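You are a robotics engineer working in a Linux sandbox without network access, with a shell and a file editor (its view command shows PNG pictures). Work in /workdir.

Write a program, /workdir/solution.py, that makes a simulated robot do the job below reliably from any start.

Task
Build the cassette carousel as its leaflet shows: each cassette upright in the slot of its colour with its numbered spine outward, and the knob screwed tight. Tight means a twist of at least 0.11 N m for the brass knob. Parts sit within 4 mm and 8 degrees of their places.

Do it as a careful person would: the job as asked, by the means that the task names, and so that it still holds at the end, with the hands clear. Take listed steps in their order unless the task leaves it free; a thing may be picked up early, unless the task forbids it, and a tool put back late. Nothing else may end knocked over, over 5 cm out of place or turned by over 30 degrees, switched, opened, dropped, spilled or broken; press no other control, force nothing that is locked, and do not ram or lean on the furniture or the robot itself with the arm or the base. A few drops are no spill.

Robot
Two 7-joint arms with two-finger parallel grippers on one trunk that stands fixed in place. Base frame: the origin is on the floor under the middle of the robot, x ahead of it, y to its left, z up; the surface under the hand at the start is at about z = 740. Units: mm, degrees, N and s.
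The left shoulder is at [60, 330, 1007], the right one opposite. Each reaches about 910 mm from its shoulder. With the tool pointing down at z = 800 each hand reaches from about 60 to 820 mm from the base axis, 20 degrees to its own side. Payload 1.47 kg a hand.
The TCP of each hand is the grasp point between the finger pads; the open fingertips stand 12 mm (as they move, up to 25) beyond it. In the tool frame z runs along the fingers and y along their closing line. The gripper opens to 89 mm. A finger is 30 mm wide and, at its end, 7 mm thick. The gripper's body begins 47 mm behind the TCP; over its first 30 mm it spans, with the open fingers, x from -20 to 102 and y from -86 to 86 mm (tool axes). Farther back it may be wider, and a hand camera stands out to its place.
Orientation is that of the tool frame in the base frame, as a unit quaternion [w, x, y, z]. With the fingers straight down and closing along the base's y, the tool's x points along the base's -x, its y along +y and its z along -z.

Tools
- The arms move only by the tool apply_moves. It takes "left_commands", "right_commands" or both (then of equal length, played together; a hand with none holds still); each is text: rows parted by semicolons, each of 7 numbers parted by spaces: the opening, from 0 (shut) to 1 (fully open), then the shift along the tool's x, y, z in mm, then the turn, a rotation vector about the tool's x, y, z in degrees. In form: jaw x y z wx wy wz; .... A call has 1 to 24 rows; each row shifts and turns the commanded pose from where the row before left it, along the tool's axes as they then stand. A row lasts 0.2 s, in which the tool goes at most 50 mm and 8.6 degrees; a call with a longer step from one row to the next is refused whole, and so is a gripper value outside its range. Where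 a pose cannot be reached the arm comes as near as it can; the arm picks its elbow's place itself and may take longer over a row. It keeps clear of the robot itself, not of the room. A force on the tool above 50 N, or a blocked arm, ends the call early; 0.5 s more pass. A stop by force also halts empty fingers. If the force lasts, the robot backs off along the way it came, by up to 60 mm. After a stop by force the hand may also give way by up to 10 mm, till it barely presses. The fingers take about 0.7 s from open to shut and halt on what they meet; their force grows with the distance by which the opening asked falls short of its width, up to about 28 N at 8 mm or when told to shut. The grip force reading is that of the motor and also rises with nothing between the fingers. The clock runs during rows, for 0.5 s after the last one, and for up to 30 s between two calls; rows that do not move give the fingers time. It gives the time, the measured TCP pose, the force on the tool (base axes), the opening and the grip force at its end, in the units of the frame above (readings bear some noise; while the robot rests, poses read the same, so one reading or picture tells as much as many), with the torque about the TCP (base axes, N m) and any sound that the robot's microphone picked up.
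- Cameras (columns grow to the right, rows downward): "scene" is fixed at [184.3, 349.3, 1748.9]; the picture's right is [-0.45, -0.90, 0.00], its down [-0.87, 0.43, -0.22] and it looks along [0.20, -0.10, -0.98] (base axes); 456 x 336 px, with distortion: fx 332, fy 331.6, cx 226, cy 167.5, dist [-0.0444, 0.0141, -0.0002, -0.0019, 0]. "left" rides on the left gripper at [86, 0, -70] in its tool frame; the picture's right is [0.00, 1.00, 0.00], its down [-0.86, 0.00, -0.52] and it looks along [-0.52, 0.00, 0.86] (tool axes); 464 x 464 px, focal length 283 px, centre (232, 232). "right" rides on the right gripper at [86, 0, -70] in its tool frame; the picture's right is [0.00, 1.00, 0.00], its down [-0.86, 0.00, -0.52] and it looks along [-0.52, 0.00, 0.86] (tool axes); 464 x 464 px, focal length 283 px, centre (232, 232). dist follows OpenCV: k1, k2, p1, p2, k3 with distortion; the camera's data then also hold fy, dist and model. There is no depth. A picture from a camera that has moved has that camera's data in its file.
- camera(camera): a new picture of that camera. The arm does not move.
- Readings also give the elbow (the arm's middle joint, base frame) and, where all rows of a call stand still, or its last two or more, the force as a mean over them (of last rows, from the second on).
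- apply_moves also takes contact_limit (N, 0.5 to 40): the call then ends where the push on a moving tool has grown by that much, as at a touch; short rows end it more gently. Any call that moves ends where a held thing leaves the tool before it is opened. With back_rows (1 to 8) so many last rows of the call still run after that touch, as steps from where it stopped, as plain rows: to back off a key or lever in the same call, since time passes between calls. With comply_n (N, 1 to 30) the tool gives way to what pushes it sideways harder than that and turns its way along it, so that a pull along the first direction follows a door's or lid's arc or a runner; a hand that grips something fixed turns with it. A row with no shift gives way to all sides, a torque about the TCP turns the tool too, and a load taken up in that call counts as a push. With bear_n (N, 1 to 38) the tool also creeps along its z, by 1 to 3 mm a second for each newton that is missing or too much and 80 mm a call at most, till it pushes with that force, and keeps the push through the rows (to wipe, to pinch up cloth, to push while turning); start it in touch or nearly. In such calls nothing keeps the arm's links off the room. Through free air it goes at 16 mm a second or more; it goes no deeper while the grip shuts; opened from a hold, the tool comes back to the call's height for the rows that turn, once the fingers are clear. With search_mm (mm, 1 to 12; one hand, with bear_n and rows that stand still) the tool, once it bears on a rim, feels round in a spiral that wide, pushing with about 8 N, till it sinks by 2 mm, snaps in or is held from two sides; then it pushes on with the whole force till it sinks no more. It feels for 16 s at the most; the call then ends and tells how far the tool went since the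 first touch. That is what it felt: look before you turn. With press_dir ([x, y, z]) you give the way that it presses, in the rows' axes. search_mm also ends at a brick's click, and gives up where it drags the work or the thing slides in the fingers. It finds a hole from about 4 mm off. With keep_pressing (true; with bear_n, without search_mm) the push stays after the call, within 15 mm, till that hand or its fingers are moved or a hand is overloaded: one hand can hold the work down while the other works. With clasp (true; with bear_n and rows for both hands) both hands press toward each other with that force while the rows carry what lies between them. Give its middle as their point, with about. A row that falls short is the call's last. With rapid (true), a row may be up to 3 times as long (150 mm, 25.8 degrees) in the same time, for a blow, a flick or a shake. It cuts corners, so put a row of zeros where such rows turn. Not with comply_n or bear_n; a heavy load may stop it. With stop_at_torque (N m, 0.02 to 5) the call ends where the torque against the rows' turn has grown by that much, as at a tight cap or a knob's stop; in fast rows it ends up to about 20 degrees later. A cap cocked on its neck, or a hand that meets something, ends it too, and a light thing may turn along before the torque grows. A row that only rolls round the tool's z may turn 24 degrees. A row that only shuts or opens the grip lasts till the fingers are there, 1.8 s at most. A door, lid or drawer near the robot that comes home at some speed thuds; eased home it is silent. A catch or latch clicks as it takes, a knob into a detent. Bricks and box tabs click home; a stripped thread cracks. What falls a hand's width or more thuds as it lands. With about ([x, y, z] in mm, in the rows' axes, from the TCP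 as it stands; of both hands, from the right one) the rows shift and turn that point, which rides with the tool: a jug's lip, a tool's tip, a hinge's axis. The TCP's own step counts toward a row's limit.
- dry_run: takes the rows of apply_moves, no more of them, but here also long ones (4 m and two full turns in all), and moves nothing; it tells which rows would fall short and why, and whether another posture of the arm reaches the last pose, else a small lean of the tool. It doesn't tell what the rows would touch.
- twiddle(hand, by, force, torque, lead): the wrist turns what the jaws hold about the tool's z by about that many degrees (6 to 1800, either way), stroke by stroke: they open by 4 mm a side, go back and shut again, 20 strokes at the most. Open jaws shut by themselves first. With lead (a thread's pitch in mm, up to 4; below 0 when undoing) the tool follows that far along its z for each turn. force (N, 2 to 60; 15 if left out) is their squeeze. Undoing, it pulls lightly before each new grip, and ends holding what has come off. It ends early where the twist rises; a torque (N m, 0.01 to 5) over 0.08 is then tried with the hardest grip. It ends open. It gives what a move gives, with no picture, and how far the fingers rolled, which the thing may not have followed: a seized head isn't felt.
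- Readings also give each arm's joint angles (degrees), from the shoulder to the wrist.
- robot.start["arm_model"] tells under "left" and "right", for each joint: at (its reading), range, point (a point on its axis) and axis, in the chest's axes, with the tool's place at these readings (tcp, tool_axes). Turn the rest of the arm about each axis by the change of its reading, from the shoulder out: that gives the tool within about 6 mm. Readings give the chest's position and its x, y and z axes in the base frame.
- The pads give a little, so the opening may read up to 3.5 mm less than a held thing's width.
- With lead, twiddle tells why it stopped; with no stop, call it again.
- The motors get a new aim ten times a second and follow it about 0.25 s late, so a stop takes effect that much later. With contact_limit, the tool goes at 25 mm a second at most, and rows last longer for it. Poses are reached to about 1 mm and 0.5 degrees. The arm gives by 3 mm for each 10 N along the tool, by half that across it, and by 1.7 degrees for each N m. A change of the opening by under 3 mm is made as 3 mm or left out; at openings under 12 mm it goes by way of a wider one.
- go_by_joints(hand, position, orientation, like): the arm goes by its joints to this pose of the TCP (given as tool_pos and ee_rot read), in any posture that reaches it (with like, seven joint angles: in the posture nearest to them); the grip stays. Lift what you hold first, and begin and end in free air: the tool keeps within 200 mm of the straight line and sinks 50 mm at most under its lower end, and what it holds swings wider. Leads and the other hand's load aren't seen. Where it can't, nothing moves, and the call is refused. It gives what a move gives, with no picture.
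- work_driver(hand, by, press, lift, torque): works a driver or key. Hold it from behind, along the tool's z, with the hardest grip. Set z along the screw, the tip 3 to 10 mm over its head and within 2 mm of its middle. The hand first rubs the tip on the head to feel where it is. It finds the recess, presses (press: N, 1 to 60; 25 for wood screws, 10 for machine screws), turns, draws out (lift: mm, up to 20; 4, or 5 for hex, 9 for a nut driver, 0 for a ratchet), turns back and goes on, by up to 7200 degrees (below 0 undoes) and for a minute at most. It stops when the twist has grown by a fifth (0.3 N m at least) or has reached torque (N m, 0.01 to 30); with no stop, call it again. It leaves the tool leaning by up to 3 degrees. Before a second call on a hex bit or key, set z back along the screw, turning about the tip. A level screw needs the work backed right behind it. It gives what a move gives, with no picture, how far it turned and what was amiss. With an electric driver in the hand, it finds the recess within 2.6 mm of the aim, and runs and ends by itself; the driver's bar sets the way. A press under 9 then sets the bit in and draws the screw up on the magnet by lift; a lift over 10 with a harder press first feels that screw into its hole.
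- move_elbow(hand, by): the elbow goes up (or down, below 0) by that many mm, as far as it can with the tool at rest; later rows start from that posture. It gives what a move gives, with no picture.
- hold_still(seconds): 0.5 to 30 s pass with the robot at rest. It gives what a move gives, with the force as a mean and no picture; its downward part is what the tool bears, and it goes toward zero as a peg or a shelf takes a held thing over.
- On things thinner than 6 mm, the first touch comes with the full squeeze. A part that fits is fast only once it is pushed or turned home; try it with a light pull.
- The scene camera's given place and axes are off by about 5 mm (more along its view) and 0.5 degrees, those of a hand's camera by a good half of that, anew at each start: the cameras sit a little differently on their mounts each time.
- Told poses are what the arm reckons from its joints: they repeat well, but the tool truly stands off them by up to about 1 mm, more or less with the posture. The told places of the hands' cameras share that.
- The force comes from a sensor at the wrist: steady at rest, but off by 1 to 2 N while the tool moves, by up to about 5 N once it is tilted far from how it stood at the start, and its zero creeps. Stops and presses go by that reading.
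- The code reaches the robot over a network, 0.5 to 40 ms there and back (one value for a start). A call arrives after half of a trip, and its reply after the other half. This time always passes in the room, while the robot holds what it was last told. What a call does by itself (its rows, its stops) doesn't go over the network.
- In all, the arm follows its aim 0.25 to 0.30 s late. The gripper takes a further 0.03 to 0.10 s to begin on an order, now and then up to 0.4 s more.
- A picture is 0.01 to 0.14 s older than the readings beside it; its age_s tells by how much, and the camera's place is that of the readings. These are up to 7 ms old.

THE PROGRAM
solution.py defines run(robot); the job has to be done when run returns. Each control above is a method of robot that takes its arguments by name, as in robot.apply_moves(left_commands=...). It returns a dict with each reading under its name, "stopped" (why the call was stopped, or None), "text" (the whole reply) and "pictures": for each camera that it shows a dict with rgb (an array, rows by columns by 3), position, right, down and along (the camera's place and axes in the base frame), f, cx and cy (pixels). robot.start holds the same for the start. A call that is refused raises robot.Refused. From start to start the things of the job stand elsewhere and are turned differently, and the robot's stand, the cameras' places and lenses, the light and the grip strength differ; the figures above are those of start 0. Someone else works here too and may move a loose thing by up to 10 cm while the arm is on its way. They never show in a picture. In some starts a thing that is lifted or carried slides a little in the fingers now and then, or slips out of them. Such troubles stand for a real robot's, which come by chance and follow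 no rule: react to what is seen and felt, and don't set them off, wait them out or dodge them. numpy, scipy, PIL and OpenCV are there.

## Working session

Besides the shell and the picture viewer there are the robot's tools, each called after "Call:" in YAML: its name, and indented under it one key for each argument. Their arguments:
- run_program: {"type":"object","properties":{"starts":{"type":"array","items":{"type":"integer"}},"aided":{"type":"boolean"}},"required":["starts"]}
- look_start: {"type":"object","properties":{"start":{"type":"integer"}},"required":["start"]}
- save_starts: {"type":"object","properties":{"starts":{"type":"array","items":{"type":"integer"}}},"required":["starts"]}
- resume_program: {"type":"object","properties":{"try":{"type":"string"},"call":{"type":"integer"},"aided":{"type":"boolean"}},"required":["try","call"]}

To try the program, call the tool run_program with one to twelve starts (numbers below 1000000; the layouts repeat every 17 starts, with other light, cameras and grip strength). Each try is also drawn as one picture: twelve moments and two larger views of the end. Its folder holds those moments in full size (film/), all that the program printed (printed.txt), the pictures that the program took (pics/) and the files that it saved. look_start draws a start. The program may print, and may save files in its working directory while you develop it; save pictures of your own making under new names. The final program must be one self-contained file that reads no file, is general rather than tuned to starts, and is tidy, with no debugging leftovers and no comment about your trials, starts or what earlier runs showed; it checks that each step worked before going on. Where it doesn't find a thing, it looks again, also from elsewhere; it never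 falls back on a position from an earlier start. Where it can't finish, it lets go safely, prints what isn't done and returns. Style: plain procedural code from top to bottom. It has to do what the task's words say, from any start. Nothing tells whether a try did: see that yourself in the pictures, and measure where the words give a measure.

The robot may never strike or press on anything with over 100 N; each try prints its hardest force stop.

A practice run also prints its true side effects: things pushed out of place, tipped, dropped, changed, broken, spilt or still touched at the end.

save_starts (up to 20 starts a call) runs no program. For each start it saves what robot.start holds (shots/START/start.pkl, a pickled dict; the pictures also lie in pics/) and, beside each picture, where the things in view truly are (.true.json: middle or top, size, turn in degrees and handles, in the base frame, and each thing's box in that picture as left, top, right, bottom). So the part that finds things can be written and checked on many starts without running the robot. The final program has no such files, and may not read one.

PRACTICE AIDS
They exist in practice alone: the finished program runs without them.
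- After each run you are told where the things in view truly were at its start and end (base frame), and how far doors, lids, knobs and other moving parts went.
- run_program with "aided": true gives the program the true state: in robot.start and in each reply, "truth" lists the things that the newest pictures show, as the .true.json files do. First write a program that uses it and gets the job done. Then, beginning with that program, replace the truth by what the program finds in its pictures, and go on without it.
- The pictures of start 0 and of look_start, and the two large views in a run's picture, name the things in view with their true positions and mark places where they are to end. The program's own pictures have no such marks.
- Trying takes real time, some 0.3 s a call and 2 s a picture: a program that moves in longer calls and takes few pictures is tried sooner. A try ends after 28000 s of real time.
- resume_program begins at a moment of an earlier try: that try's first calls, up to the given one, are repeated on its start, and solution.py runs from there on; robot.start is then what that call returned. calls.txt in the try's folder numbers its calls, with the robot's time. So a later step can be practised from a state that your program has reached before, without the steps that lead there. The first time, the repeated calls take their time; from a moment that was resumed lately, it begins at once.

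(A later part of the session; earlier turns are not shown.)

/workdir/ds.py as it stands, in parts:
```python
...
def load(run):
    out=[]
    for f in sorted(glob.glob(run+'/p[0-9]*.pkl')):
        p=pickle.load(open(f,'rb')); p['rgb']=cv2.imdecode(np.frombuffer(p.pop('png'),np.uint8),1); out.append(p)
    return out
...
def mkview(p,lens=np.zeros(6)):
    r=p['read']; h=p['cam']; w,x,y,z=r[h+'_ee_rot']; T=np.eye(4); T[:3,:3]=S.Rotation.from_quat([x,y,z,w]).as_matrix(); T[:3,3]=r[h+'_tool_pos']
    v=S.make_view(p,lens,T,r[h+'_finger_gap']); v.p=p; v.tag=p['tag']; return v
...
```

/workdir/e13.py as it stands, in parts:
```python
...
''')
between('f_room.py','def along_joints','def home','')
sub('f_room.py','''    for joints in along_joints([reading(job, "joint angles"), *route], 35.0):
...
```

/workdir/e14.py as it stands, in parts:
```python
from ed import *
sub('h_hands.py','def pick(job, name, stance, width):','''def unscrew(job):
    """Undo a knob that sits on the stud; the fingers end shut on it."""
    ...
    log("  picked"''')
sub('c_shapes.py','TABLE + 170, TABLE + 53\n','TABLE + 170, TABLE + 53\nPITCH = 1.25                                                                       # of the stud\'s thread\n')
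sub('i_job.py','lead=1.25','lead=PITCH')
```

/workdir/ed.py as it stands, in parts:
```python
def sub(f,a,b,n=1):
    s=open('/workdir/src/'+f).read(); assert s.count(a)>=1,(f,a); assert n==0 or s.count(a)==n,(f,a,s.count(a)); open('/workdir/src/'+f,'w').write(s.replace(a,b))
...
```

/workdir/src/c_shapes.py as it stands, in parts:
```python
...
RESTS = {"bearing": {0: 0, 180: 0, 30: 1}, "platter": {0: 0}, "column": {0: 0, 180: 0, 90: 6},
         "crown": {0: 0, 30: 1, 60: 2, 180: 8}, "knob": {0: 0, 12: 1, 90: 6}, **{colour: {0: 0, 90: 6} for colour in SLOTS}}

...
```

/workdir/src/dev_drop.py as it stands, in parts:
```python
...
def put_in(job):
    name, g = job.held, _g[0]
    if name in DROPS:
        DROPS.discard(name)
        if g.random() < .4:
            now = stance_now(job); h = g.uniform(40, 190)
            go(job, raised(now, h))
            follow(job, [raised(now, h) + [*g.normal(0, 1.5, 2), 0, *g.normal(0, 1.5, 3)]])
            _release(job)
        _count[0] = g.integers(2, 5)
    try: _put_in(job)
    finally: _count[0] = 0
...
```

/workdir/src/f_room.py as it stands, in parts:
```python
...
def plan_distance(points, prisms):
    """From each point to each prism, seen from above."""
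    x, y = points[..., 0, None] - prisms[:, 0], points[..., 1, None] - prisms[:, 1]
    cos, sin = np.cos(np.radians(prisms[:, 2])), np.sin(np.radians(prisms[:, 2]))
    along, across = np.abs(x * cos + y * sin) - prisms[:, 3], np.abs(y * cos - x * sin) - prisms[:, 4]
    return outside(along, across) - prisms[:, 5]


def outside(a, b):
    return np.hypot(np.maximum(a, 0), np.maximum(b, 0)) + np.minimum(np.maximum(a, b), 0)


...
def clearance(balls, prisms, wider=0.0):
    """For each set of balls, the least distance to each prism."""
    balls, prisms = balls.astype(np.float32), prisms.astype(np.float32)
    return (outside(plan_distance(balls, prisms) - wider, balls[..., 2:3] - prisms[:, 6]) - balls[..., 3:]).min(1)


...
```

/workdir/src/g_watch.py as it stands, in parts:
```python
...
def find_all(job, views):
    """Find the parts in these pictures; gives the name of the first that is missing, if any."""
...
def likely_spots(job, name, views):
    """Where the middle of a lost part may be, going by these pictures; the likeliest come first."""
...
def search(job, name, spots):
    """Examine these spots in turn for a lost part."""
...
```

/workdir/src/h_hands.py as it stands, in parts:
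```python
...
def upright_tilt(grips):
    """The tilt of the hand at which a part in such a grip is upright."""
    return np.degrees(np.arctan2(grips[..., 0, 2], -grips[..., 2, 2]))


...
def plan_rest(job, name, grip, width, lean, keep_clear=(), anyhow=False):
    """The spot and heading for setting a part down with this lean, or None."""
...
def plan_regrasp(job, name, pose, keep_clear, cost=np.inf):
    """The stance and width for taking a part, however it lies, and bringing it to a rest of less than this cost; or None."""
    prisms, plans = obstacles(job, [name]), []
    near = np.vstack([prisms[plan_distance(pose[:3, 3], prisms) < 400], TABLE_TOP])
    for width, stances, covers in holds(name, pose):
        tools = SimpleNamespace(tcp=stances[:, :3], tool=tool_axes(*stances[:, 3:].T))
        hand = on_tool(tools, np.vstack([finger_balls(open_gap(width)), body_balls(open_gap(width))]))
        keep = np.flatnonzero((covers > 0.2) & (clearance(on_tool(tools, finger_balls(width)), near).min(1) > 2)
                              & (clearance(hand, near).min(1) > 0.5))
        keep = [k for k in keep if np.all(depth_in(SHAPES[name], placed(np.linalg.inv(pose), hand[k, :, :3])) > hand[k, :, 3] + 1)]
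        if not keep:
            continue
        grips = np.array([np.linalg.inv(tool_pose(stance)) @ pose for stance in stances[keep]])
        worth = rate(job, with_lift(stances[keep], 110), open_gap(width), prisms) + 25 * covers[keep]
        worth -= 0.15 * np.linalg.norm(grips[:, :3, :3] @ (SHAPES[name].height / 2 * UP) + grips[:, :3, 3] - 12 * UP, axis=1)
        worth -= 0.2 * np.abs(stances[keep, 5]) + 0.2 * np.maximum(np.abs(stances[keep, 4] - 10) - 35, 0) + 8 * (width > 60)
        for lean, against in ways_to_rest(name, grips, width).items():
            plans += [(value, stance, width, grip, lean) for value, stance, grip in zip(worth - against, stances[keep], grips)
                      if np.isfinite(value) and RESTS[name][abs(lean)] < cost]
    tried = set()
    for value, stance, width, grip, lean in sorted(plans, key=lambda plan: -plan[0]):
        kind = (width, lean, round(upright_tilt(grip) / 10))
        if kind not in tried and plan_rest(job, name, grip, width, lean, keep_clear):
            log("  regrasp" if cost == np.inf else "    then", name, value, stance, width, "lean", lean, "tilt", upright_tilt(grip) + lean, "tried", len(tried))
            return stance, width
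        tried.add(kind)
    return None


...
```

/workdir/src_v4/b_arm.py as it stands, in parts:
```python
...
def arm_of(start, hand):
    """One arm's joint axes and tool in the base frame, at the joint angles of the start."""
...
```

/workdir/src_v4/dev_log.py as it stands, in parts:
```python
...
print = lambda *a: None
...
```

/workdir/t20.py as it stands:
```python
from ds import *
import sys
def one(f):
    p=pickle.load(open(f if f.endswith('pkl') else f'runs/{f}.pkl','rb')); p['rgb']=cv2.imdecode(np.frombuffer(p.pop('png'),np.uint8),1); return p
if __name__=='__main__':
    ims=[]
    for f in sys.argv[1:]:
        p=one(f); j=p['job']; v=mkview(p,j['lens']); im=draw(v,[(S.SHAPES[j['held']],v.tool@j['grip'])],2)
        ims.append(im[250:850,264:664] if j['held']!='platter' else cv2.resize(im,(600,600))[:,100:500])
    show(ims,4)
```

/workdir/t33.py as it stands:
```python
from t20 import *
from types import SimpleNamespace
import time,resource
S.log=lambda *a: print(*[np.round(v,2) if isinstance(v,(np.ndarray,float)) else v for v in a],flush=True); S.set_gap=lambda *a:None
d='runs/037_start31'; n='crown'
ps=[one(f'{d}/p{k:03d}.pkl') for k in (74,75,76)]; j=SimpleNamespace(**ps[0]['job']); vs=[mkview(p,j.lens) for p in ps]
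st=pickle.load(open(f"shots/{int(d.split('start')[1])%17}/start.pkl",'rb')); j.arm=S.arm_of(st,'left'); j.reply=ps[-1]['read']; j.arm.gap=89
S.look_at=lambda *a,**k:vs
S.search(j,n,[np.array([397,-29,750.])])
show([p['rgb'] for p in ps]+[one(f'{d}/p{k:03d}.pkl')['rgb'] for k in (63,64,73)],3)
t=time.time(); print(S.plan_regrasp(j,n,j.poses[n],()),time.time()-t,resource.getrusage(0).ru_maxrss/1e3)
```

View /workdir/v/m.png

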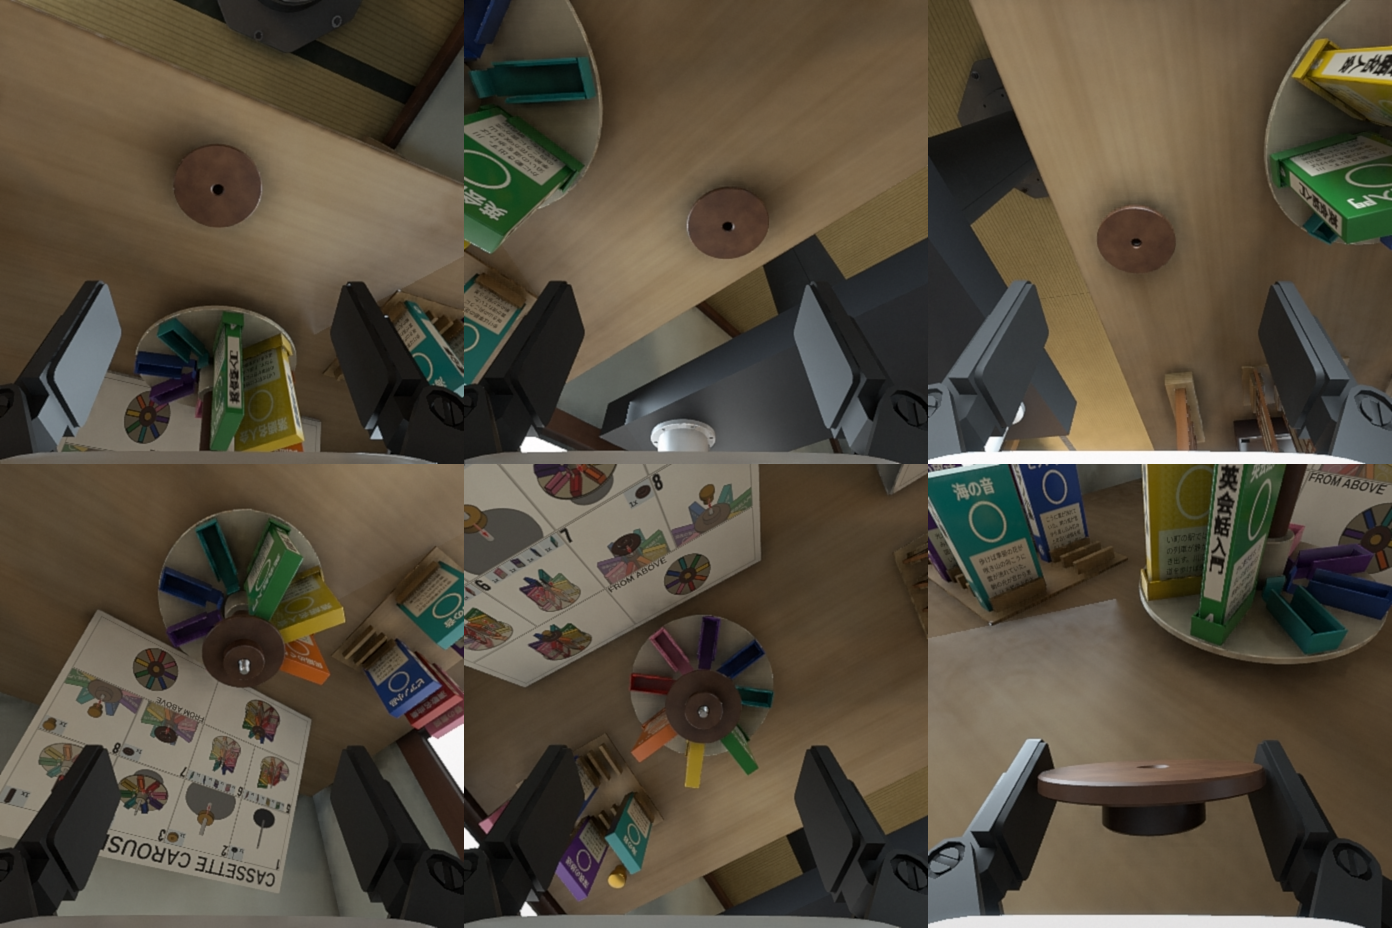

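```bash
cd /workdir && python3 - <<'E'
from ed import *
sub('c_shapes.py','"crown": {0: 0, 30: 1, 60: 2, 180: 8}','"crown": {0: 0, 30: 1, 72: 2, 180: 8}')
sub('h_hands.py','''    tried = set()
    for value, stance, width, grip, lean in sorted(plans, key=lambda plan: -plan[0]):
        kind = (width, lean, round(upright_tilt(grip) / 10))
        if kind not in tried and plan_rest(job, name, grip, width, lean, keep_clear):
''','''    tried = {}
    for value, stance, width, grip, lean in sorted(plans, key=lambda plan: -plan[0]):
        kinds, kind = tried.setdefault(lean, set()), (width, round(upright_tilt(grip) / 10))
        if kind not in kinds and len(kinds) < (2 if lean else 8) and plan_rest(job, name, grip, width, lean, keep_clear):
''')
sub('h_hands.py',"        tried.add(kind)\n","        kinds.add(kind)\n")
E
./mk.sh dev_log.py;  OMP_NUM_THREADS=1 timeout 400 python3 -u t33.py | cut -c1-200 | tail -4; cat t18.py | head -40; cat t15.py | head -30
```

```text
  examined crown 1.2 [397.27 -29.62 749.89] lean 178.21 x [-1.    0.   -0.02]
  regrasp crown -20.0 [ 3.9970e+02 -2.3410e+01  7.6126e+02  6.7590e+01 -3.0000e+01  6.1000e-01] 83.6 lean -72 tilt 76.32 tried 1
(array([ 3.99699550e+02, -2.34056891e+01,  7.61261291e+02,  6.75894683e+01,
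       -3.00000000e+01,  6.11969036e-01]), 83.6) 8.253911018371582 1431.992
from ds import *
import sys,time,glob
OUT=[]
S.log=lambda *a: OUT.append(' '.join(str(np.round(v,2)) if isinstance(v,(np.ndarray,float,np.floating)) else str(v) for v in a))
def loadn(run,n):
    out=[]
    for f in sorted(glob.glob(run+'/p[0-9]*.pkl'))[:n]:
        p=pickle.load(open(f,'rb')); p['rgb']=cv2.imdecode(np.frombuffer(p.pop('png'),np.uint8),1); out.append(p)
    return out
g=np.random.default_rng(int(sys.argv[1]))
for run in sys.argv[2:]:
    P=loadn(run,9); OUT.clear()
    true=pickle.load(open(sorted(glob.glob(run+'/p[0-9]*.pkl'))[-1],'rb'))['job']['lens']
    want=g.normal(0,1,6)*[3.5,3.5,7,.4,.4,.4]; d=true-want
    for p in P:
        v=S.SimpleNamespace(told_axes=np.array([p['right'],p['down'],p['along']]),told_position=np.array(p['position']))
        (p['right'],p['down'],p['along']),p['position']=S.corrected(v,d)
    k=int(run.split('start')[1])%17
    st=pickle.load(open(f'shots/{k}/start.pkl','rb'))
    job=S.SimpleNamespace(arm=S.arm_of(st,'left'),lens=np.zeros(6),poses={},built=[],lost=set(),fixtures=[],table_edge=0.,table_tint=0j,held=None)
    V=[mkview(p) for p in P]
    S.look_round=lambda job,spot:V[6:9]
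    t=time.time(); r=S.find_all(job,V[:6])
    T={}
    for p in P: T.update(truth(p))
    e=[np.linalg.norm(job.poses[n][:2,3]-T[n]['centre'][:2]) for n in S.ORDER if n in T and n in job.poses]
    print(run[5:],r,f'{time.time()-t:.0f}s',want.round(1),(job.lens-want).round(1),[l[11:] for l in OUT if l.startswith('calib')],[l[:14] for l in OUT if l.startswith('rack')],'%.1f'%max(e,default=0),flush=True)
from ds import *
import sys,time
OUT=[]; S.log=lambda *a: OUT.append(a)
def mkjob(p,P):
    job=S.SimpleNamespace(**p['job']); j0=[q['job'] for q in P if 'knob' in q['job']['poses']][0]; rack=np.mean([j0['poses'][c][:3,3] for c in S.SLOTS],0)
    job.table_edge=rack[0]-234; job.arm=S.SimpleNamespace(shoulder=np.array([60,330,1007.]))
    if not hasattr(job,'table_tint'): job.table_tint=job.tints['table']
    if len(job.fixtures)<28:
        F=[f for f in job.fixtures if not (f[3]==5000 and f[1]>1000)]; job.fixtures=F+[[0,rack[1]+1218,0,5000,1000,0,3000],[rack[0]+1144,rack[1]+1189,0,1000,1000,0,3000]]
    return job
if __name__=='__main__':
  for d in sys.argv[1:]:
    P=load('runs/'+d); L=open(f'runs/{d}/log.txt').read().splitlines(); last=-1; pics=[]; done=set()
    for l in L:
        w=l.split()
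        if w and w[0]=='pic': pics.append(int(w[1]))
        if l.startswith('  stock foot'):
            k=pics[-6:]; job=mkjob(P[k[0]],P); V=None
            for n in job.lost&set(S.SLOTS):
                tr=[truth(P[i])[n] for i in k if n in truth(P[i])]
                if not tr or (n,*tr[0]['centre']) in done: continue
                done.add((n,*tr[0]['centre'])); V=V or [mkview(P[i],job.lens) for i in k]
                print(d,'rough',n,tr[0]['centre'],[round(np.linalg.norm(s-tr[0]['centre'])) for s in S.likely_spots(job,n,V)])
        if l.startswith('  examined') and w[1] in S.SLOTS:
            n=w[1]; k=pics[-3:]; job=mkjob(P[k[0]],P); V=[mkview(P[i],job.lens) for i in k]; tr=[truth(P[i])[n] for i in k if n in truth(P[i])]
            T=V[0].tool; spot=S.placed(T,S.CAMERA+270*S.SIGHT); b=S.blockers_for(job,n,spot); OUT.clear()
            if len(sys.argv)>2 and not(tr and np.linalg.norm(spot-tr[0]['centre'])<70) and np.random.rand()<.6: continue
            fit,pose=S.fit_cassette(V,S.maps_for(job,n,V),spot,b); best=max(OUT,key=lambda a:a[1]+a[2].max())
            print('   ',n,'off',tr and round(np.linalg.norm(spot-tr[0]['centre'])),'fit',round(fit,2),best[2].round(2),'hits',sum(a[1]>.9*best[1] for a in OUT),'err',tr and (S.middle_of(n,pose)-tr[0]['centre']).round(),'lean',round(S.lean_of(pose)),'spine',S.lettering(V,pose,b).round(1),S.lettering(V,S.spun(pose,180),b).round(1),flush=True)
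```

```bash
cd /workdir && cat > t34.py <<'E'
from t20 import *
from types import SimpleNamespace
import time,resource,tracemalloc
print('base',resource.getrusage(0).ru_maxrss/1e3)
S.log=lambda *a: None; S.set_gap=lambda *a:None
d='runs/037_start31'; n='crown'
ps=[one(f'{d}/p{k:03d}.pkl') for k in (74,75,76)]; j=SimpleNamespace(**ps[0]['job']); vs=[mkview(p,j.lens) for p in ps]
st=pickle.load(open(f"shots/{int(d.split('start')[1])%17}/start.pkl",'rb')); j.arm=S.arm_of(st,'left'); j.reply=ps[-1]['read']; j.arm.gap=89
tracemalloc.start()
def m(t,f):
    tracemalloc.reset_peak(); t0=time.time(); f(); print(t,round(tracemalloc.get_traced_memory()[1]/1e6),'MB',round(time.time()-t0),'s',resource.getrusage(0).ru_maxrss//1e3,flush=True)
S.look_at=lambda *a,**k:vs
m('likely',lambda:list(S.likely_spots(j,n,vs)))
m('search',lambda:S.search(j,n,[np.array([397,-29,750.])]))
m('plan',lambda:S.plan_regrasp(j,n,j.poses[n],()))
V=[mkview(one(f'{d}/p{k:03d}.pkl')) for k in range(9)]
job=S.SimpleNamespace(arm=S.arm_of(st,'left'),lens=np.zeros(6),poses={},built=[],lost=set(),fixtures=[],table_edge=0.,table_tint=0j,held=None)
S.look_round=lambda job,spot:V[6:9]
m('find_all',lambda:S.find_all(job,V[:6]))
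E
OMP_NUM_THREADS=1 timeout 400 python3 -u t34.py
```

```text
base 97.512
likely 97 MB 1 s 237.0
search 24 MB 3 s 237.0
plan 1303 MB 13 s 1432.0
find_all 456 MB 49 s 1432.0
```

```bash
cd /workdir && python3 - <<'E'
from ed import *
sub('f_room.py','''    balls, prisms = balls.astype(np.float32), prisms.astype(np.float32)
    return (outside(plan_distance(balls, prisms) - wider, balls[..., 2:3] - prisms[:, 6]) - balls[..., 3:]).min(1)
''','''    prisms = prisms.astype(np.float32)
    return np.vstack([(outside(plan_distance(some, prisms) - wider, some[..., 2:3] - prisms[:, 6]) - some[..., 3:]).min(1)
                      for some in np.array_split(balls.astype(np.float32), len(balls) // 100 + 1)])
''')
E
./mk.sh dev_log.py; OMP_NUM_THREADS=1 timeout 400 python3 -u t34.py; cat mock.py
```

```text
base 97.296
likely 97 MB 0 s 237.0
search 24 MB 3 s 237.0
plan 65 MB 9 s 237.0
find_all 456 MB 48 s 614.0
import sys,pickle,numpy as np,time,os
import solution as S
from ds import short,tpose
L=pickle.load(open('lay.pkl','rb')); OUT=[]
S.log=lambda *a: OUT.append(' '.join(str(np.round(v,1)) if isinstance(v,(np.ndarray,float,np.floating)) else str(v) for v in a))
S.trace=lambda *a:None
class Robot:
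    class Refused(Exception): pass
    def __init__(s,k):
        s.start=pickle.load(open(f'shots/{k}/start.pkl','rb')); s.r=dict(s.start); s.arms={h:S.arm_of(s.start,h) for h in('left','right')}; s.n=0; s.r['stopped']=None; s.r['text']='rose to the torque'
    def put(s,h,T,q):
        x,y,z,w=S.Rotation.from_matrix(T[:3,:3]).as_quat(); s.r[h+'_tool_pos']=T[:3,3].copy(); s.r[h+'_ee_rot']=[w,x,y,z]; s.r[h+'_joint angles']=q; s.n+=1; s.r['time']=s.n; return dict(s.r)
    def job(s,h): return S.SimpleNamespace(reply=s.r,arm=s.arms[h])
    def apply_moves(s,left_commands=None,right_commands=None,**k):
        h='left' if left_commands else 'right'; T=S.measured_pose(s.job(h))
        for row in (left_commands or right_commands).split(';'):
            v=np.array(row.split(),float); assert np.linalg.norm(v[1:4])<=50 and np.linalg.norm(v[4:])<=8.6,v
            D=np.eye(4); D[:3,3]=v[1:4]; D[:3,:3]=S.Rotation.from_rotvec(v[4:],degrees=True).as_matrix(); T=T@D
        s.r[h+'_finger_gap']=max(v[0]*89,s.width if v[0]==0 else 0); q=np.array(s.r[h+'_joint angles'],float)
        s.put(h,T,q); st=S.stance_now(s.job(h)); q,room=S.postures(s.arms[h],st[None],q[None])
        if room[0]<-6 and h=='left': OUT.append(f'WARN reach {np.round(st)} {np.round(q[0])} {room[0]:.0f}')
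        return s.put(h,T,q[0])
    def go_by_joints(s,hand,position,orientation,like):
        T=np.eye(4); T[:3,3]=position; w,x,y,z=orientation; T[:3,:3]=S.Rotation.from_quat([x,y,z,w]).as_matrix(); return s.put(hand,T,np.array(like))
    def twiddle(s,**k): return {**s.r,'stopped':'rose to the torque','fingers rolled':20}
def layout(k,seed):
    d={short(n):a for n,a in L[k].items()}; P={n:tpose(d[n]) for n in S.ORDER if n in d}
    for n,(a,dx,dy) in dict(orange=('teal',0,46),purple=('teal',0,92),green=('teal',0,138),yellow=('teal',104,0),blue=('teal',104,46),red=('teal',104,92)).items(): P[n]=S.pose_at([dx,dy,0])@P[a]
    rack=S.pose_at(np.mean([P[c][:3,3] for c in S.SLOTS],0)*[1,1,0]+[0,0,740])
    lf={0:(610,151,-3),7:(646,121,2),8:(923,66,3)}.get(k,(rack[0,3]+205,P['foot'][1,3]-10,0))
    return P,rack,S.pose_at([lf[0],lf[1],740],lf[2])
def run(k,seed=0):
    R=Robot(k); OUT.clear()
    def survey(job):
        R.j=job; P,rack,leaf=layout(k,seed); R.edge=rack[0,3]-235; job.poses=P; job.fixtures=S.fixtures(leaf,rack,P['platter'],job.arm.shoulder); job.table_edge=rack[0,3]-234
        if 0<seed<10:
            g=np.random.default_rng(seed*100+k); n=g.choice(['foot','platter','bearing','column','crown','knob'])
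            for _ in range(200):
                p=S.pose_at(S.level(g.uniform(0,360))*g.uniform(50,100))@P[n]
                if S.plan_distance(p[:3,3],S.obstacles(job,[n])).min()>S.SHAPES[n].radius+5 and p[0,3]>rack[0,3]-235+S.SHAPES[n].radius*.5: P[n]=p; OUT.append(f'MOVED {n} {np.round(p[:2,3])}'); break
            P['platter']=P['platter']@S.pose_at([0,0,0],g.uniform(0,360))
        st=np.array([450,130,1040,-30,0.,0]); S.swing(job,S.postures(job.arm,st[None])[0])
    S.survey=survey
    S.look=lambda job:S.SimpleNamespace(tool=S.measured_pose(job))
    def rel(job,name): return True,S.look(job)
    pk=getattr(S,'_pk',S.pick); S._pk=pk
    def pick(job,name,stance,width): R.width=width; return pk(job,name,stance,width)
    S.pick=pick; S.inspect=lambda job:S.look_at(job,job.poses['foot'][:3,3]+130*S.UP,290,(-110,0,110),tilt=10); S.take_stock=lambda job,k:None
    def search(job,name,spots):
        job.lost.discard(name); p=job.poses[name]; S.set_gap(job,89); OUT.append(f'VIEWS {len(S.look_at(job,spots[0],270,(-120,0,120),tilt=0))}')
        if name in S.EITHER_WAY_UP and S.lean_of(p)>90: p=p@S.pose_at(S.SHAPES[name].height*S.UP,0,180)
        if S.lean_of(p)<(62 if name in('crown','bearing') else 15): p=S.pose_at([*S.middle_of(name,p)[:2],740],S.azimuth(p[:3,0]))
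        job.poses[name]=S.pose_at([0,0,740-S.placed(p,S.SHAPES[name].corners)[:,2].min()])@p
    S.search=search
    dg=getattr(S,'_dg',S.drag); S._dg=dg
    def drag(job,name):
        way=S.plan_drag(job,name); W=S.drags(job,name); dg(job,name)
        st=S.placed(S.tool_pose(way[0]),[-12,0,S.fingertip(0)]); en=S.placed(S.tool_pose(way[1]),[-12,0,S.fingertip(0)])
        job.poses[name]=min(W,key=lambda w:np.linalg.norm(w[0]-st)+np.linalg.norm(w[1]-en))[2]; OUT.append(f'WARN dragged {name}')
    S.drag=drag
    fp=getattr(S,'_fp',S.fit_part); S._fp=fp
    def fit_part(job,name):
        if name in R.drops:
            R.drops.remove(name); g=R.g; m=S.SHAPES[name]
            for _ in range(300):
                if name in S.SLOTS: o=[S.pose_at([0,0,0],0,0,90),S.pose_at([0,0,0],0,0,90),S.pose_at([0,0,0],0,90),S.pose_at([0,0,0],0,180)][g.integers(4)]
                else: o=S.pose_at([0,0,0],0,g.choice(dict(column=[90],knob=[74,90,180],crown=[180],bearing=[90])[name]))
                p=S.pose_at([0,0,0],g.uniform(0,360))@o@S.pose_at(-m.height/2*S.UP); c=S.placed(p,m.corners)
                p=S.pose_at([*(job.poses[name][:2,3]+g.normal(0,90,2)),740-c[:,2].min()])@p; c=S.placed(p,m.edges[:,0])
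                if S.plan_distance(c,S.obstacles(job,[name])).min()>0 and (seed<20 or S.plan_regrasp(job,name,p,())) and p[0,3]>R.edge+25: break
            job.poses[name]=p; OUT.append(f'DROP {name} {np.round(S.middle_of(name,p))} {S.lean_of(p):.0f}')
        fp(job,name)
    S.fit_part=fit_part; R.g=np.random.default_rng(seed*100+k); R.drops=list(R.g.choice(S.SLOTS,2,replace=False))+[R.g.choice(['column','column','knob','knob','crown','bearing'])] if seed>=10 else []
    S.relocate=rel; S.refine=lambda m,p,*a,**k:(1.,p); S.check_grip=lambda *a:True; S.blockers_for=lambda *a:[]
    def sink(job,seat,entry): S.shift(job,[0,0,seat-S.pose_of(job,job.held)[2,3]],20); OUT.append(f'SEAT {job.held} {np.round(S.stance_now(job))}'); return seat,np.zeros(2)
    def press(job,point,bottom): b=max(bottom,772); S.shift(job,[0,0,b-S.placed(S.measured_pose(job),point)[2]],20); return b
    S.sink=sink; S.thread_takes=lambda job:OUT.append(f"WARN J7 {S.reading(job,chr(106)+chr(111)+chr(105)+chr(110)+chr(116)+chr(32)+chr(97)+chr(110)+chr(103)+chr(108)+chr(101)+chr(115))[6]:.0f}") or True; S.press_down=press; R.width=0
    tp=getattr(S,'_tp',S.turn_platter); S._tp=tp
    def turn(job,a): OUT.append(f'TURN {a:.0f}'); tp(job,a)
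    S.turn_platter=turn
    so=sys.stdout; sys.stdout=open(os.devnull,'w'); t=time.time()
    try: S._run(R)
    finally: sys.stdout=so
    least=[float(l.split()[-1]) for l in OUT if 'least' in l]
    print(k,seed,'calls',R.n,f'{time.time()-t:.0f}s','least',min(least,default=0),'via',sum('via 2' in l for l in OUT),list(dict.fromkeys(l for l in OUT if l.startswith(('WARN','STOP','MOVED','TROUBLE'))))[:3],OUT[-1][:22],'turns',[l[5:] for l in OUT if l.startswith('TURN')],
      're',' '.join(l.split()[1][:3]+':'+l.split('[')[1].split(']')[0].split()[4].rstrip('.')+'>'+l.split()[-3]+'/'+l.split()[-5] for l in OUT if 'regrasp' in l)[:170],flush=True)
    return R.j
def top(job,label=''):
    import cv2
    im=np.full((480,420,3),255,np.uint8); ys,xs=np.mgrid[:480,:420]; P=np.dstack([1000-2*xs*1.0,0*xs,0*xs]); P[...,0]=120+2*xs; P[...,1]=660-2*ys
    pr=S.obstacles(job); pr=pr[np.argsort(pr[:,6])]
    for p in pr:
        m=S.plan_distance(P,p[None])[...,0]<0; im[m]=np.clip(220-(p[6]-740)*1.1,40,220)
    r=np.hypot(P[...,0]-60,P[...,1]-330); im[(abs(r-620)<1)|(abs(r-780)<1)]=(0,160,0)
    im[(P[...,0]<job.table_edge)&((xs+ys)%8==0)]=(255,200,150)
    for n in job.poses:
        if n not in job.built and (S.lean_of(job.poses[n])>3 or n in job.lost):
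            c=S.placed(job.poses[n],S.SHAPES[n].corners); px=lambda c:np.int32(np.c_[(c[:,0]-120)/2,(660-c[:,1])/2])
            cv2.polylines(im,[cv2.convexHull(px(c))],True,(0,0,255),2); t=px(S.placed(job.poses[n],[[0,0,S.SHAPES[n].height]]))[0]; cv2.circle(im,tuple(map(int,t)),4,(255,0,0),-1)
    cv2.putText(im,label,(5,470),0,.6,(0,0,200),2); return im
def sheet(ims,n=4,f='v/m.png'):
    import cv2
    ims=ims+[ims[0]*0]*(-len(ims)%n); cv2.imwrite(f,np.vstack([np.hstack(ims[i:i+n]) for i in range(0,len(ims),n)]))
if __name__=='__main__':
    seed=int(sys.argv[1])
    bad=[]
    for k in map(int,sys.argv[2:]) if len(sys.argv)>2 else range(17):
        j=run(k,seed)
        if S.not_done(j): bad.append(top(j,f'{k} {S.not_done(j)[0]}'))
    if bad: sheet(bad[:12],f=f'v/bad{seed}.png')
    if len(sys.argv)==3: open('v/mock.txt','w').write('\n'.join(OUT))
```

```bash
cd /workdir && sed -i "s/62 if name in('crown','bearing')/75 if name in('crown','bearing')/" mock.py && (OMP_NUM_THREADS=1 timeout 560 python3 -u mock.py 0 > m0.txt 2>&1 &) ; OMP_NUM_THREADS=1 timeout 560 python3 -u mock.py 22 > m22.txt 2>&1; cut -c1-140 m0.txt | sed "s/'WARN J7 [-0-9]*'//"; cut -c1-200 m22.txt| sed "s/'WARN J7 [-0-9]*'//"
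```

```text
0 0 calls 575 20s least 18.9 via 0 [] DONE [] turns ['-60'] re kno:-20>-20.0/0
1 0 calls 681 26s least 18.5 via 0 [] DONE [] turns ['-60', '-60', '60', '60', '60'] re col:30>30.0/0 cro:0>0.0/0
2 0 calls 585 27s least 19.9 via 1 [] DONE [] turns ['-60'] re kno:30>30.0/0
3 0 calls 562 20s least 19.9 via 0 [] DONE [] turns ['60', '60', '60', '60'] re 
4 0 calls 651 21s least 13.6 via 2 [] DONE [] turns ['-60'] re cro:0>0.0/0 tea:-10>-10.0/0
5 0 calls 551 14s least 19.5 via 0 [] DONE [] turns ['-60', '-60'] re 
6 0 calls 580 15s least 19.6 via 0 [] DONE [] turns ['-60', '-60', '60', '60', '60'] re 
7 0 calls 552 13s least 19.9 via 0 [] DONE [] turns ['-60', '-60'] re 
8 0 calls 665 23s least 19.9 via 0 [] DONE [] turns ['60', '60', '60', '60', '60'] re kno:30>30.0/0
9 0 calls 616 22s least 18.8 via 0 [] DONE [] turns ['-60', '-60', '60', '60', '60'] re kno:0>0.0/0
10 0 calls 515 11s least 19.1 via 0 [] DONE [] turns [] re 
11 0 calls 600 18s least 19.2 via 0 [] DONE [] turns ['-60', '60', '60', '60'] re 
12 0 calls 673 25s least 19.9 via 1 [] DONE [] turns ['-60', '-60', '60', '60', '60', '60'] re kno:-20>-20.0/0
13 0 calls 638 25s least 19.7 via 0 [] DONE [] turns ['60', '60', '60', '60', '60', '60'] re kno:-20>-20.0/0
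14 0 calls 515 15s least 19.8 via 0 [] DONE [] turns [] re 
15 0 calls 606 18s least 19.0 via 0 [] DONE [] turns ['-60', '-60', '60', '60', '60'] re 
16 0 calls 639 23s least 19.4 via 0 [] DONE [] turns ['-60', '-60', '-60', '-60'] re col:30>30.0/0
0 22 calls 749 32s least 19.4 via 1 [] DONE [] turns ['-60'] re kno:-20>-20.0/0 col:10>10.0/90 col:-30>60.0/0 col:-30>60.0/0 red:-30>60.0/0 red:-30>60.0/0 blu:-10>80.0/0 blu:-10>80.0/0
1 22 calls 963 76s least 10.6 via 4 [] DONE [] turns ['-60', '-60', '60', '60', '60'] re col:30>30.0/0 cro:0>0.0/0 col:-20>70.0/0 col:-30>60.0/0 col:-30>-300.0/-180 col:-30>60.0/0 col:-30
2 22 calls 850 64s least 13.6 via 4 [] DONE [] turns ['-60'] re gre:-30>60.0/-90 gre:-30>60.0/-90 gre:-30>60.0/0 blu:50>-40.0/90 blu:50>-40.0/90 blu:-10>80.0/0 cro:-30>78.0/-72 cro:-30>78
3 22 calls 815 45s least 19.9 via 0 [] DONE [] turns ['60', '60', '60', '60'] re yel:-20>70.0/-90 yel:-20>70.0/-90 yel:-30>60.0/0 ora:-40>50.0/0 ora:-40>50.0/0 kno:-30>60.0/-90 kno:-30>60
4 22 calls 591 40s least -1.5 via 3 ['WARN reach [402. 222. 826.  -4.  40.  -0.] [ -84. -126.   79.  162.  -51. -104.  132.] -18', 'TROUBLE there is no free way for the hand', 'WARN reach [402. 222. 7
5 22 calls 768 45s least 10.6 via 2 [] DONE [] turns ['-60', '-60'] re gre:0.000e+00>90.0/0 gre:0.000e+00>90.0/0 pur:40>40.0/-90 pur:40>40.0/-90 pur:-10>80.0/0 cro:-30>78.0/-72 cro:-30>78
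6 22 calls 844 41s least 19.6 via 0 ['WARN reach [544.  27. 876. -20.  50.  -0.] [  94.   32.  -57.  119.  150.    3. -116.] -9', 'WARN reach [544.  27. 871. -20.  50.  -0.] [  83.   27.  -49.  116.  
7 22 calls 812 35s least 19.3 via 1 [] DONE [] turns ['-60', '-60'] re blu:50>-40.0/90 blu:50>-40.0/90 blu:-40>50.0/0 tea:-40>50.0/-90 tea:-40>50.0/-90 tea:50>-40.0/0 kno:-20>53.0/0 kno:-
8 22 calls 776 23s least 19.9 via 1 [] DONE [] turns ['60', '60', '60', '60', '60'] re ora:-30>60.0/0 ora:-10>80.0/0 ora:-10>80.0/0 pur:0>90.0/0 pur:-30>60.0/0 pur:0>90.0/0 pur:0>90.0/0 k
9 22 calls 787 30s least 18.8 via 1 [] DONE [] turns ['-60', '-60', '60', '60', '60'] re kno:0>0.0/0 col:50>-40.0/-180 col:-30>-300.0/-180 col:-30>-300.0/-180 yel:0>90.0/0 yel:0>90.0/0 te
10 22 calls 705 22s least 18.1 via 5 [] DONE [] turns [] re col:-30>-300.0/-180 col:-30>-300.0/-180 pur:-20>70.0/0 pur:-20>70.0/0 blu:50>-40.0/0 blu:50>-40.0/0
11 22 calls 866 37s least 4.3 via 0 [] DONE [] turns ['-60', '60', '60', '60'] re col:-30>60.0/0 col:-30>60.0/0 red:10>10.0/-90 red:10>10.0/-90 red:-20>70.0/0 pur:-30>60.0/0 pur:-50>40.0/
12 22 calls 886 39s least 19.9 via 1 [] DONE [] turns ['-60', '-60', '60', '60', '60', '60'] re kno:-20>-20.0/0 col:50>-40.0/0 col:50>-40.0/0 red:-30>60.0/0 red:-30>60.0/0 pur:50>-40.0/90
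```

```bash
cd /workdir && sed -i 's/^KINDS = .*/KINDS = SLOTS/; s/if g.random() < .4:/if g.random() < .7:/; s/g.uniform(40, 190)/g.uniform(30, 190)/' src/dev_drop.py && ./mk.sh dev_log.py dev_drop.py && cp -r src src_v5 && grep "^4 22" m22.txt | cut -c1-600
```

```text
4 22 calls 591 40s least -1.5 via 3 ['WARN reach [402. 222. 826.  -4.  40.  -0.] [ -84. -126.   79.  162.  -51. -104.  132.] -18', 'TROUBLE there is no free way for the hand', 'WARN reach [402. 222. 779.  -4.  40.  -0.] [ -83. -163.   77.  157.  -26. -116.  170.] -100'] DONE ['teal', 'crown', turns ['-60'] re cro:0>0.0/0 bea:-20>40.0/-30 bea:-20>40.0/-30 pur:-20>70.0/0 pur:-20>70.0/0 tea:-20>70.0/0 tea:40>-50.0/0 tea:40>-50.0/0
```

Call:
run_program:
  starts: [0,2,6,9,11,16]
  aided: true

```text
start 0: the program ran to its end; ended at 1698 s after 1119 calls; force stops 0; side effects: carousel tape orange was dropped, not set down; carousel tape blue was dropped, not set down; carousel tape green was dropped, not set down; picture: runs/038_start0/film.png
truly, at the start (base frame, mm): carousel foot middle [453.0, 192.0, 831.0], turned -90.0 degrees; brass bearing middle [307.0, 283.0, 745.0], turned -145.0 degrees; carousel platter middle [448.0, -33.0, 763.0], turned -97.0 degrees; red cassette case middle [502.0, 448.0, 798.0], turned -90.0 degrees; orange cassette case middle [398.0, 402.0, 798.0], turned -90.0 degrees; yellow cassette case middle [502.0, 356.0, 798.0], turned -90.0 degrees; green cassette case middle [398.0, 494.0, 798.0], turned -90.0 degrees; teal cassette case middle [398.0, 356.0, 798.0], turned -90.0 degrees; blue cassette case middle [502.0, 402.0, 798.0], turned -90.0 degrees; purple cassette case middle [398.0, 448.0, 798.0], turned -90.0 degrees; pink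 cassette case middle [502.0, 494.0, 798.0], turned -90.0 degrees; carousel column middle [275.0, 416.0, 776.0], turned -122.0 degrees; carousel crown middle [261.0, 157.0, 750.0], turned -84.0 degrees; brass knob middle [344.0, 167.0, 755.0], turned 77.0 degrees; carousel leaflet middle [704.0, 145.0, 873.0], turned -94.0 degrees; paper panel middle [467.0, -250.0, 811.0], turned -90.0 degrees
truly, at the end (base frame, mm): carousel platter middle [453.0, 192.0, 794.0], turned -151.0 degrees; red cassette case middle [422.0, 250.0, 831.0], turned -151.0 degrees; orange cassette case middle [390.0, 210.0, 831.0], turned -106.0 degrees; yellow cassette case middle [395.0, 160.0, 831.0], turned -62.0 degrees; green cassette case middle [435.0, 129.0, 831.0], turned -16.0 degrees; teal cassette case middle [485.0, 135.0, 831.0], turned 29.0 degrees; blue cassette case middle [517.0, 174.0, 831.0], turned 75.0 degrees; purple cassette case middle [511.0, 224.0, 831.0], turned 119.0 degrees; pink cassette case middle [471.0, 255.0, 831.0], turned 163.0 degrees; carousel crown middle [453.0, 192.0, 899.0], turned -114.0 degrees; brass knob middle [453.0, 192.0, 925.0], turned -12.0 degrees; lantern post middle [305.0, -373.0, 828.0], turned -90.0 degrees; brass post cap middle [275.0, -475.0, 753.0], turned 90.0 degrees; brass post cap middle [335.0, -495.0, 753.0], turned 90.0 degrees; carousel leaflet middle [706.0, 144.0, 873.0], turned -94.0 degrees; lantern post middle [305.0, -321.0, 828.0], turned 0.0 degrees

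start 2: the program ran to its end; ended at 2052 s after 1320 calls; force stops 0; side effects: carousel tape orange on the floor; picture: runs/038_start2/film.png
truly, at the start (base frame, mm): carousel foot middle [586.0, 102.0, 831.0], turned -112.0 degrees; brass bearing middle [431.0, 84.0, 745.0], turned -126.0 degrees; carousel platter middle [703.0, -145.0, 763.0], turned -86.0 degrees; red cassette case middle [702.0, 348.0, 798.0], turned -90.0 degrees; orange cassette case middle [598.0, 302.0, 798.0], turned -90.0 degrees; yellow cassette case middle [702.0, 256.0, 798.0], turned -90.0 degrees; green cassette case middle [598.0, 394.0, 798.0], turned -90.0 degrees; teal cassette case middle [598.0, 256.0, 798.0], turned -90.0 degrees; blue cassette case middle [702.0, 302.0, 798.0], turned -90.0 degrees; purple cassette case middle [598.0, 348.0, 798.0], turned -90.0 degrees; pink cassette case middle [702.0, 394.0, 798.0], turned -90.0 degrees; carousel column middle [493.0, 384.0, 776.0], turned -35.0 degrees; carousel crown middle [479.0, -74.0, 750.0], turned 22.0 degrees; brass knob middle [802.0, 411.0, 755.0], turned -110.0 degrees; lantern post middle [505.0, -317.0, 828.0], turned -90.0 degrees; lantern post middle [505.0, -369.0, 828.0], turned 90.0 degrees
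truly, at the end (base frame, mm): carousel platter middle [586.0, 103.0, 794.0], turned 110.0 degrees; red cassette case middle [649.0, 127.0, 831.0], turned 110.0 degrees; yellow cassette case middle [564.0, 165.0, 832.0], turned -159.0 degrees; green cassette case middle [527.0, 130.0, 831.0], turned -114.0 degrees; teal cassette case middle [525.0, 79.0, 831.0], turned -69.0 degrees; blue cassette case middle [558.0, 42.0, 831.0], turned -25.0 degrees; purple cassette case middle [609.0, 41.0, 831.0], turned 20.0 degrees; pink cassette case middle [647.0, 75.0, 831.0], turned 65.0 degrees; carousel crown middle [587.0, 103.0, 899.0], turned 43.0 degrees; brass knob middle [586.0, 102.0, 925.0], turned 90.0 degrees; lantern post middle [505.0, -473.0, 828.0], turned -90.0 degrees; lantern post middle [505.0, -421.0, 828.0], turned 0.0 degrees; lantern post middle [505.0, -369.0, 828.0], turned 90.0 degrees; brass post cap middle [475.0, -575.0, 753.0], turned 90.0 degrees; lantern post middle [505.0, -317.0, 828.0], turned -90.0 degrees; brass post cap middle [535.0, -595.0, 753.0], turned 90.0 degrees

start 6: the program ran to its end; ended at 1745 s after 1141 calls; force stops 0; side effects: carousel tape orange on the floor; carousel tape blue was dropped, not set down; carousel tape orange was dropped, not set down; carousel tape pink was dropped, not set down; picture: runs/038_start6/film.png
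truly, at the start (base frame, mm): carousel foot middle [702.0, 216.0, 831.0], turned 3.0 degrees; brass bearing middle [587.0, 230.0, 745.0], turned 101.0 degrees; carousel platter middle [689.0, -62.0, 763.0], turned -83.0 degrees; red cassette case middle [702.0, 448.0, 798.0], turned -90.0 degrees; orange cassette case middle [598.0, 402.0, 798.0], turned -90.0 degrees; yellow cassette case middle [702.0, 356.0, 798.0], turned -90.0 degrees; green cassette case middle [598.0, 494.0, 798.0], turned -90.0 degrees; teal cassette case middle [598.0, 356.0, 798.0], turned -90.0 degrees; blue cassette case middle [702.0, 402.0, 798.0], turned -90.0 degrees; purple cassette case middle [598.0, 448.0, 798.0], turned -90.0 degrees; pink cassette case middle [702.0, 494.0, 798.0], turned -90.0 degrees; carousel column middle [506.0, 458.0, 776.0], turned -38.0 degrees; carousel crown middle [481.0, 117.0, 750.0], turned -149.0 degrees; brass knob middle [505.0, 380.0, 755.0], turned 11.0 degrees; lantern post middle [505.0, -217.0, 828.0], turned -90.0 degrees; lantern post middle [505.0, -269.0, 828.0], turned 90.0 degrees
truly, at the end (base frame, mm): carousel platter middle [702.0, 216.0, 794.0], turned -6.0 degrees; red cassette case middle [694.0, 151.0, 831.0], turned -7.0 degrees; yellow cassette case middle [768.0, 209.0, 831.0], turned 84.0 degrees; green cassette case middle [754.0, 257.0, 831.0], turned 128.0 degrees; teal cassette case middle [710.0, 282.0, 831.0], turned 173.0 degrees; blue cassette case middle [661.0, 268.0, 831.0], turned -141.0 degrees; purple cassette case middle [636.0, 224.0, 831.0], turned -96.0 degrees; pink cassette case middle [649.0, 175.0, 831.0], turned -51.0 degrees; carousel crown middle [702.0, 216.0, 899.0], turned -79.0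 degrees; brass knob middle [702.0, 216.0, 925.0], turned 44.0 degrees; lantern post middle [505.0, -373.0, 828.0], turned -90.0 degrees; brass post cap middle [475.0, -475.0, 753.0], turned 90.0 degrees; lantern post middle [505.0, -321.0, 828.0], turned 0.0 degrees; brass post cap middle [535.0, -495.0, 753.0], turned 90.0 degrees

start 9: the program ran to its end; ended at 2055 s after 1333 calls; force stops 0; side effects: carousel tape teal was dropped, not set down; carousel tape pink was dropped, not set down; carousel tape red was dropped, not set down; carousel tape blue was dropped, not set down; picture: runs/038_start9/film.png
truly, at the start (base frame, mm): carousel foot middle [645.0, 75.0, 831.0], turned -86.0 degrees; brass bearing middle [424.0, 325.0, 745.0], turned -15.0 degrees; carousel platter middle [625.0, -158.0, 763.0], turned -80.0 degrees; red cassette case middle [652.0, 348.0, 798.0], turned -90.0 degrees; orange cassette case middle [548.0, 302.0, 798.0], turned -90.0 degrees; yellow cassette case middle [652.0, 256.0, 798.0], turned -90.0 degrees; green cassette case middle [548.0, 394.0, 798.0], turned -90.0 degrees; teal cassette case middle [548.0, 256.0, 798.0], turned -90.0 degrees; blue cassette case middle [652.0, 302.0, 798.0], turned -90.0 degrees; purple cassette case middle [548.0, 348.0, 798.0], turned -90.0 degrees; pink cassette case middle [652.0, 394.0, 798.0], turned -90.0 degrees; carousel column middle [444.0, 92.0, 776.0], turned 30.0 degrees; carousel crown middle [434.0, -94.0, 750.0], turned -91.0 degrees; brass knob middle [512.0, 35.0, 755.0], turned -123.0 degrees; lantern post middle [455.0, -317.0, 828.0], turned -90.0 degrees; paper panel middle [573.0, -350.0, 811.0], turned -90.0 degrees
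truly, at the end (base frame, mm): carousel platter middle [645.0, 75.0, 794.0], turned 8.0 degrees; red cassette case middle [653.0, 10.0, 831.0], turned 8.0 degrees; orange cassette case middle [697.0, 34.0, 831.0], turned 53.0 degrees; yellow cassette case middle [711.0, 83.0, 831.0], turned 98.0 degrees; green cassette case middle [685.0, 127.0, 831.0], turned 142.0 degrees; teal cassette case middle [637.0, 140.0, 831.0], turned -173.0 degrees; blue cassette case middle [592.0, 116.0, 831.0], turned -127.0 degrees; purple cassette case middle [579.0, 66.0, 831.0], turned -83.0 degrees; pink cassette case middle [604.0, 23.0, 831.0], turned -37.0 degrees; carousel crown middle [646.0, 74.0, 899.0], turned -90.0 degrees; brass knob middle [645.0, 75.0, 925.0], turned 38.0 degrees; lantern post middle [455.0, -473.0, 828.0], turned -90.0 degrees; lantern post middle [455.0, -421.0, 828.0], turned 0.0 degrees; lantern post middle [455.0, -369.0, 828.0], turned 90.0 degrees; brass post cap middle [425.0, -575.0, 753.0], turned 90.0 degrees; lantern post middle [455.0, -317.0, 828.0], turned -90.0 degrees

start 11: the program ran to its end; ended at 1685 s after 1129 calls; force stops 0; side effects: carousel tape orange was dropped, not set down; carousel tape yellow was dropped, not set down; carousel tape green was dropped, not set down; picture: runs/038_start11/film.png
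truly, at the start (base frame, mm): carousel foot middle [719.0, 219.0, 831.0], turned -53.0 degrees; brass bearing middle [579.0, 223.0, 745.0], turned -5.0 degrees; carousel platter middle [599.0, -47.0, 763.0], turned -157.0 degrees; red cassette case middle [702.0, 448.0, 798.0], turned -90.0 degrees; orange cassette case middle [598.0, 402.0, 798.0], turned -90.0 degrees; yellow cassette case middle [702.0, 356.0, 798.0], turned -90.0 degrees; green cassette case middle [598.0, 494.0, 798.0], turned -90.0 degrees; teal cassette case middle [598.0, 356.0, 798.0], turned -90.0 degrees; blue cassette case middle [702.0, 402.0, 798.0], turned -90.0 degrees; purple cassette case middle [598.0, 448.0, 798.0], turned -90.0 degrees; pink cassette case middle [702.0, 494.0, 798.0], turned -90.0 degrees; carousel column middle [512.0, 383.0, 776.0], turned -137.0 degrees; carousel crown middle [478.0, 182.0, 750.0], turned -3.0 degrees; brass knob middle [478.0, 552.0, 755.0], turned 171.0 degrees; lantern post middle [505.0, -217.0, 828.0], turned -90.0 degrees; lantern post middle [505.0, -269.0, 828.0], turned 90.0 degrees
truly, at the end (base frame, mm): carousel platter middle [709.0, 219.0, 794.0], turned 16.0 degrees; red cassette case middle [727.0, 155.0, 831.0], turned 16.0 degrees; orange cassette case middle [765.0, 187.0, 831.0], turned 61.0 degrees; yellow cassette case middle [772.0, 236.0, 831.0], turned 106.0 degrees; green cassette case middle [741.0, 275.0, 831.0], turned 151.0 degrees; teal cassette case middle [691.0, 282.0, 831.0], turned -164.0 degrees; blue cassette case middle [650.0, 251.0, 831.0], turned -119.0 degrees; purple cassette case middle [645.0, 201.0, 831.0], turned -74.0 degrees; pink cassette case middle [676.0, 160.0, 831.0], turned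 -29.0 degrees; carousel crown middle [709.0, 218.0, 899.0], turned 66.0 degrees; brass knob middle [709.0, 219.0, 925.0], turned 14.0 degrees; lantern post middle [505.0, -373.0, 828.0], turned -90.0 degrees; brass post cap middle [475.0, -475.0, 753.0], turned 90.0 degrees; lantern post middle [505.0, -321.0, 828.0], turned 0.0 degrees; brass post cap middle [535.0, -495.0, 753.0], turned 90.0 degrees

start 16: the program ran to its end; ended at 2658 s after 1740 calls; force stops 0; side effects: carousel tape red was dropped, not set down; carousel tape teal was dropped, not set down; carousel tape blue was dropped, not set down; carousel tape green was dropped, not set down; picture: runs/038_start16/film.png
truly, at the start (base frame, mm): carousel foot middle [649.0, 138.0, 831.0], turned 82.0 degrees; brass bearing middle [517.0, 119.0, 745.0], turned -142.0 degrees; carousel platter middle [636.0, -70.0, 763.0], turned -88.0 degrees; red cassette case middle [702.0, 348.0, 798.0], turned -90.0 degrees; orange cassette case middle [598.0, 302.0, 798.0], turned -90.0 degrees; yellow cassette case middle [702.0, 256.0, 798.0], turned -90.0 degrees; green cassette case middle [598.0, 394.0, 798.0], turned -90.0 degrees; teal cassette case middle [598.0, 256.0, 798.0], turned -90.0 degrees; blue cassette case middle [702.0, 302.0, 798.0], turned -90.0 degrees; purple cassette case middle [598.0, 348.0, 798.0], turned -90.0 degrees; pink cassette case middle [702.0, 394.0, 798.0], turned -90.0 degrees; carousel column middle [805.0, 70.0, 776.0], turned -177.0 degrees; carousel crown middle [465.0, -16.0, 750.0], turned 179.0 degrees; brass knob middle [487.0, 301.0, 755.0], turned -64.0 degrees; lantern post middle [505.0, -317.0, 828.0], turned -90.0 degrees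; lantern post middle [505.0, -369.0, 828.0], turned 90.0 degrees
truly, at the end (base frame, mm): carousel platter middle [649.0, 119.0, 794.0], turned -21.0 degrees; red cassette case middle [624.0, 57.0, 831.0], turned -22.0 degrees; orange cassette case middle [675.0, 58.0, 831.0], turned 24.0 degrees; yellow cassette case middle [709.0, 94.0, 831.0], turned 69.0 degrees; green cassette case middle [708.0, 145.0, 831.0], turned 114.0 degrees; teal cassette case middle [673.0, 180.0, 831.0], turned 159.0 degrees; blue cassette case middle [622.0, 179.0, 831.0], turned -156.0 degrees; purple cassette case middle [587.0, 143.0, 831.0], turned -112.0 degrees; pink cassette case middle [589.0, 93.0, 831.0], turned -66.0 degrees; carousel crown middle [649.0, 119.0, 899.0], turned -131.0 degrees; brass knob middle [649.0, 119.0, 925.0], turned 67.0 degrees; lantern post middle [505.0, -473.0, 828.0], turned -90.0 degrees; lantern post middle [505.0, -421.0, 828.0], turned 0.0 degrees; lantern post middle [505.0, -369.0, 828.0], turned 90.0 degrees; brass post cap middle [475.0, -575.0, 753.0], turned 90.0 degrees; lantern post middle [505.0, -317.0, 828.0], turned -90.0 degrees
```

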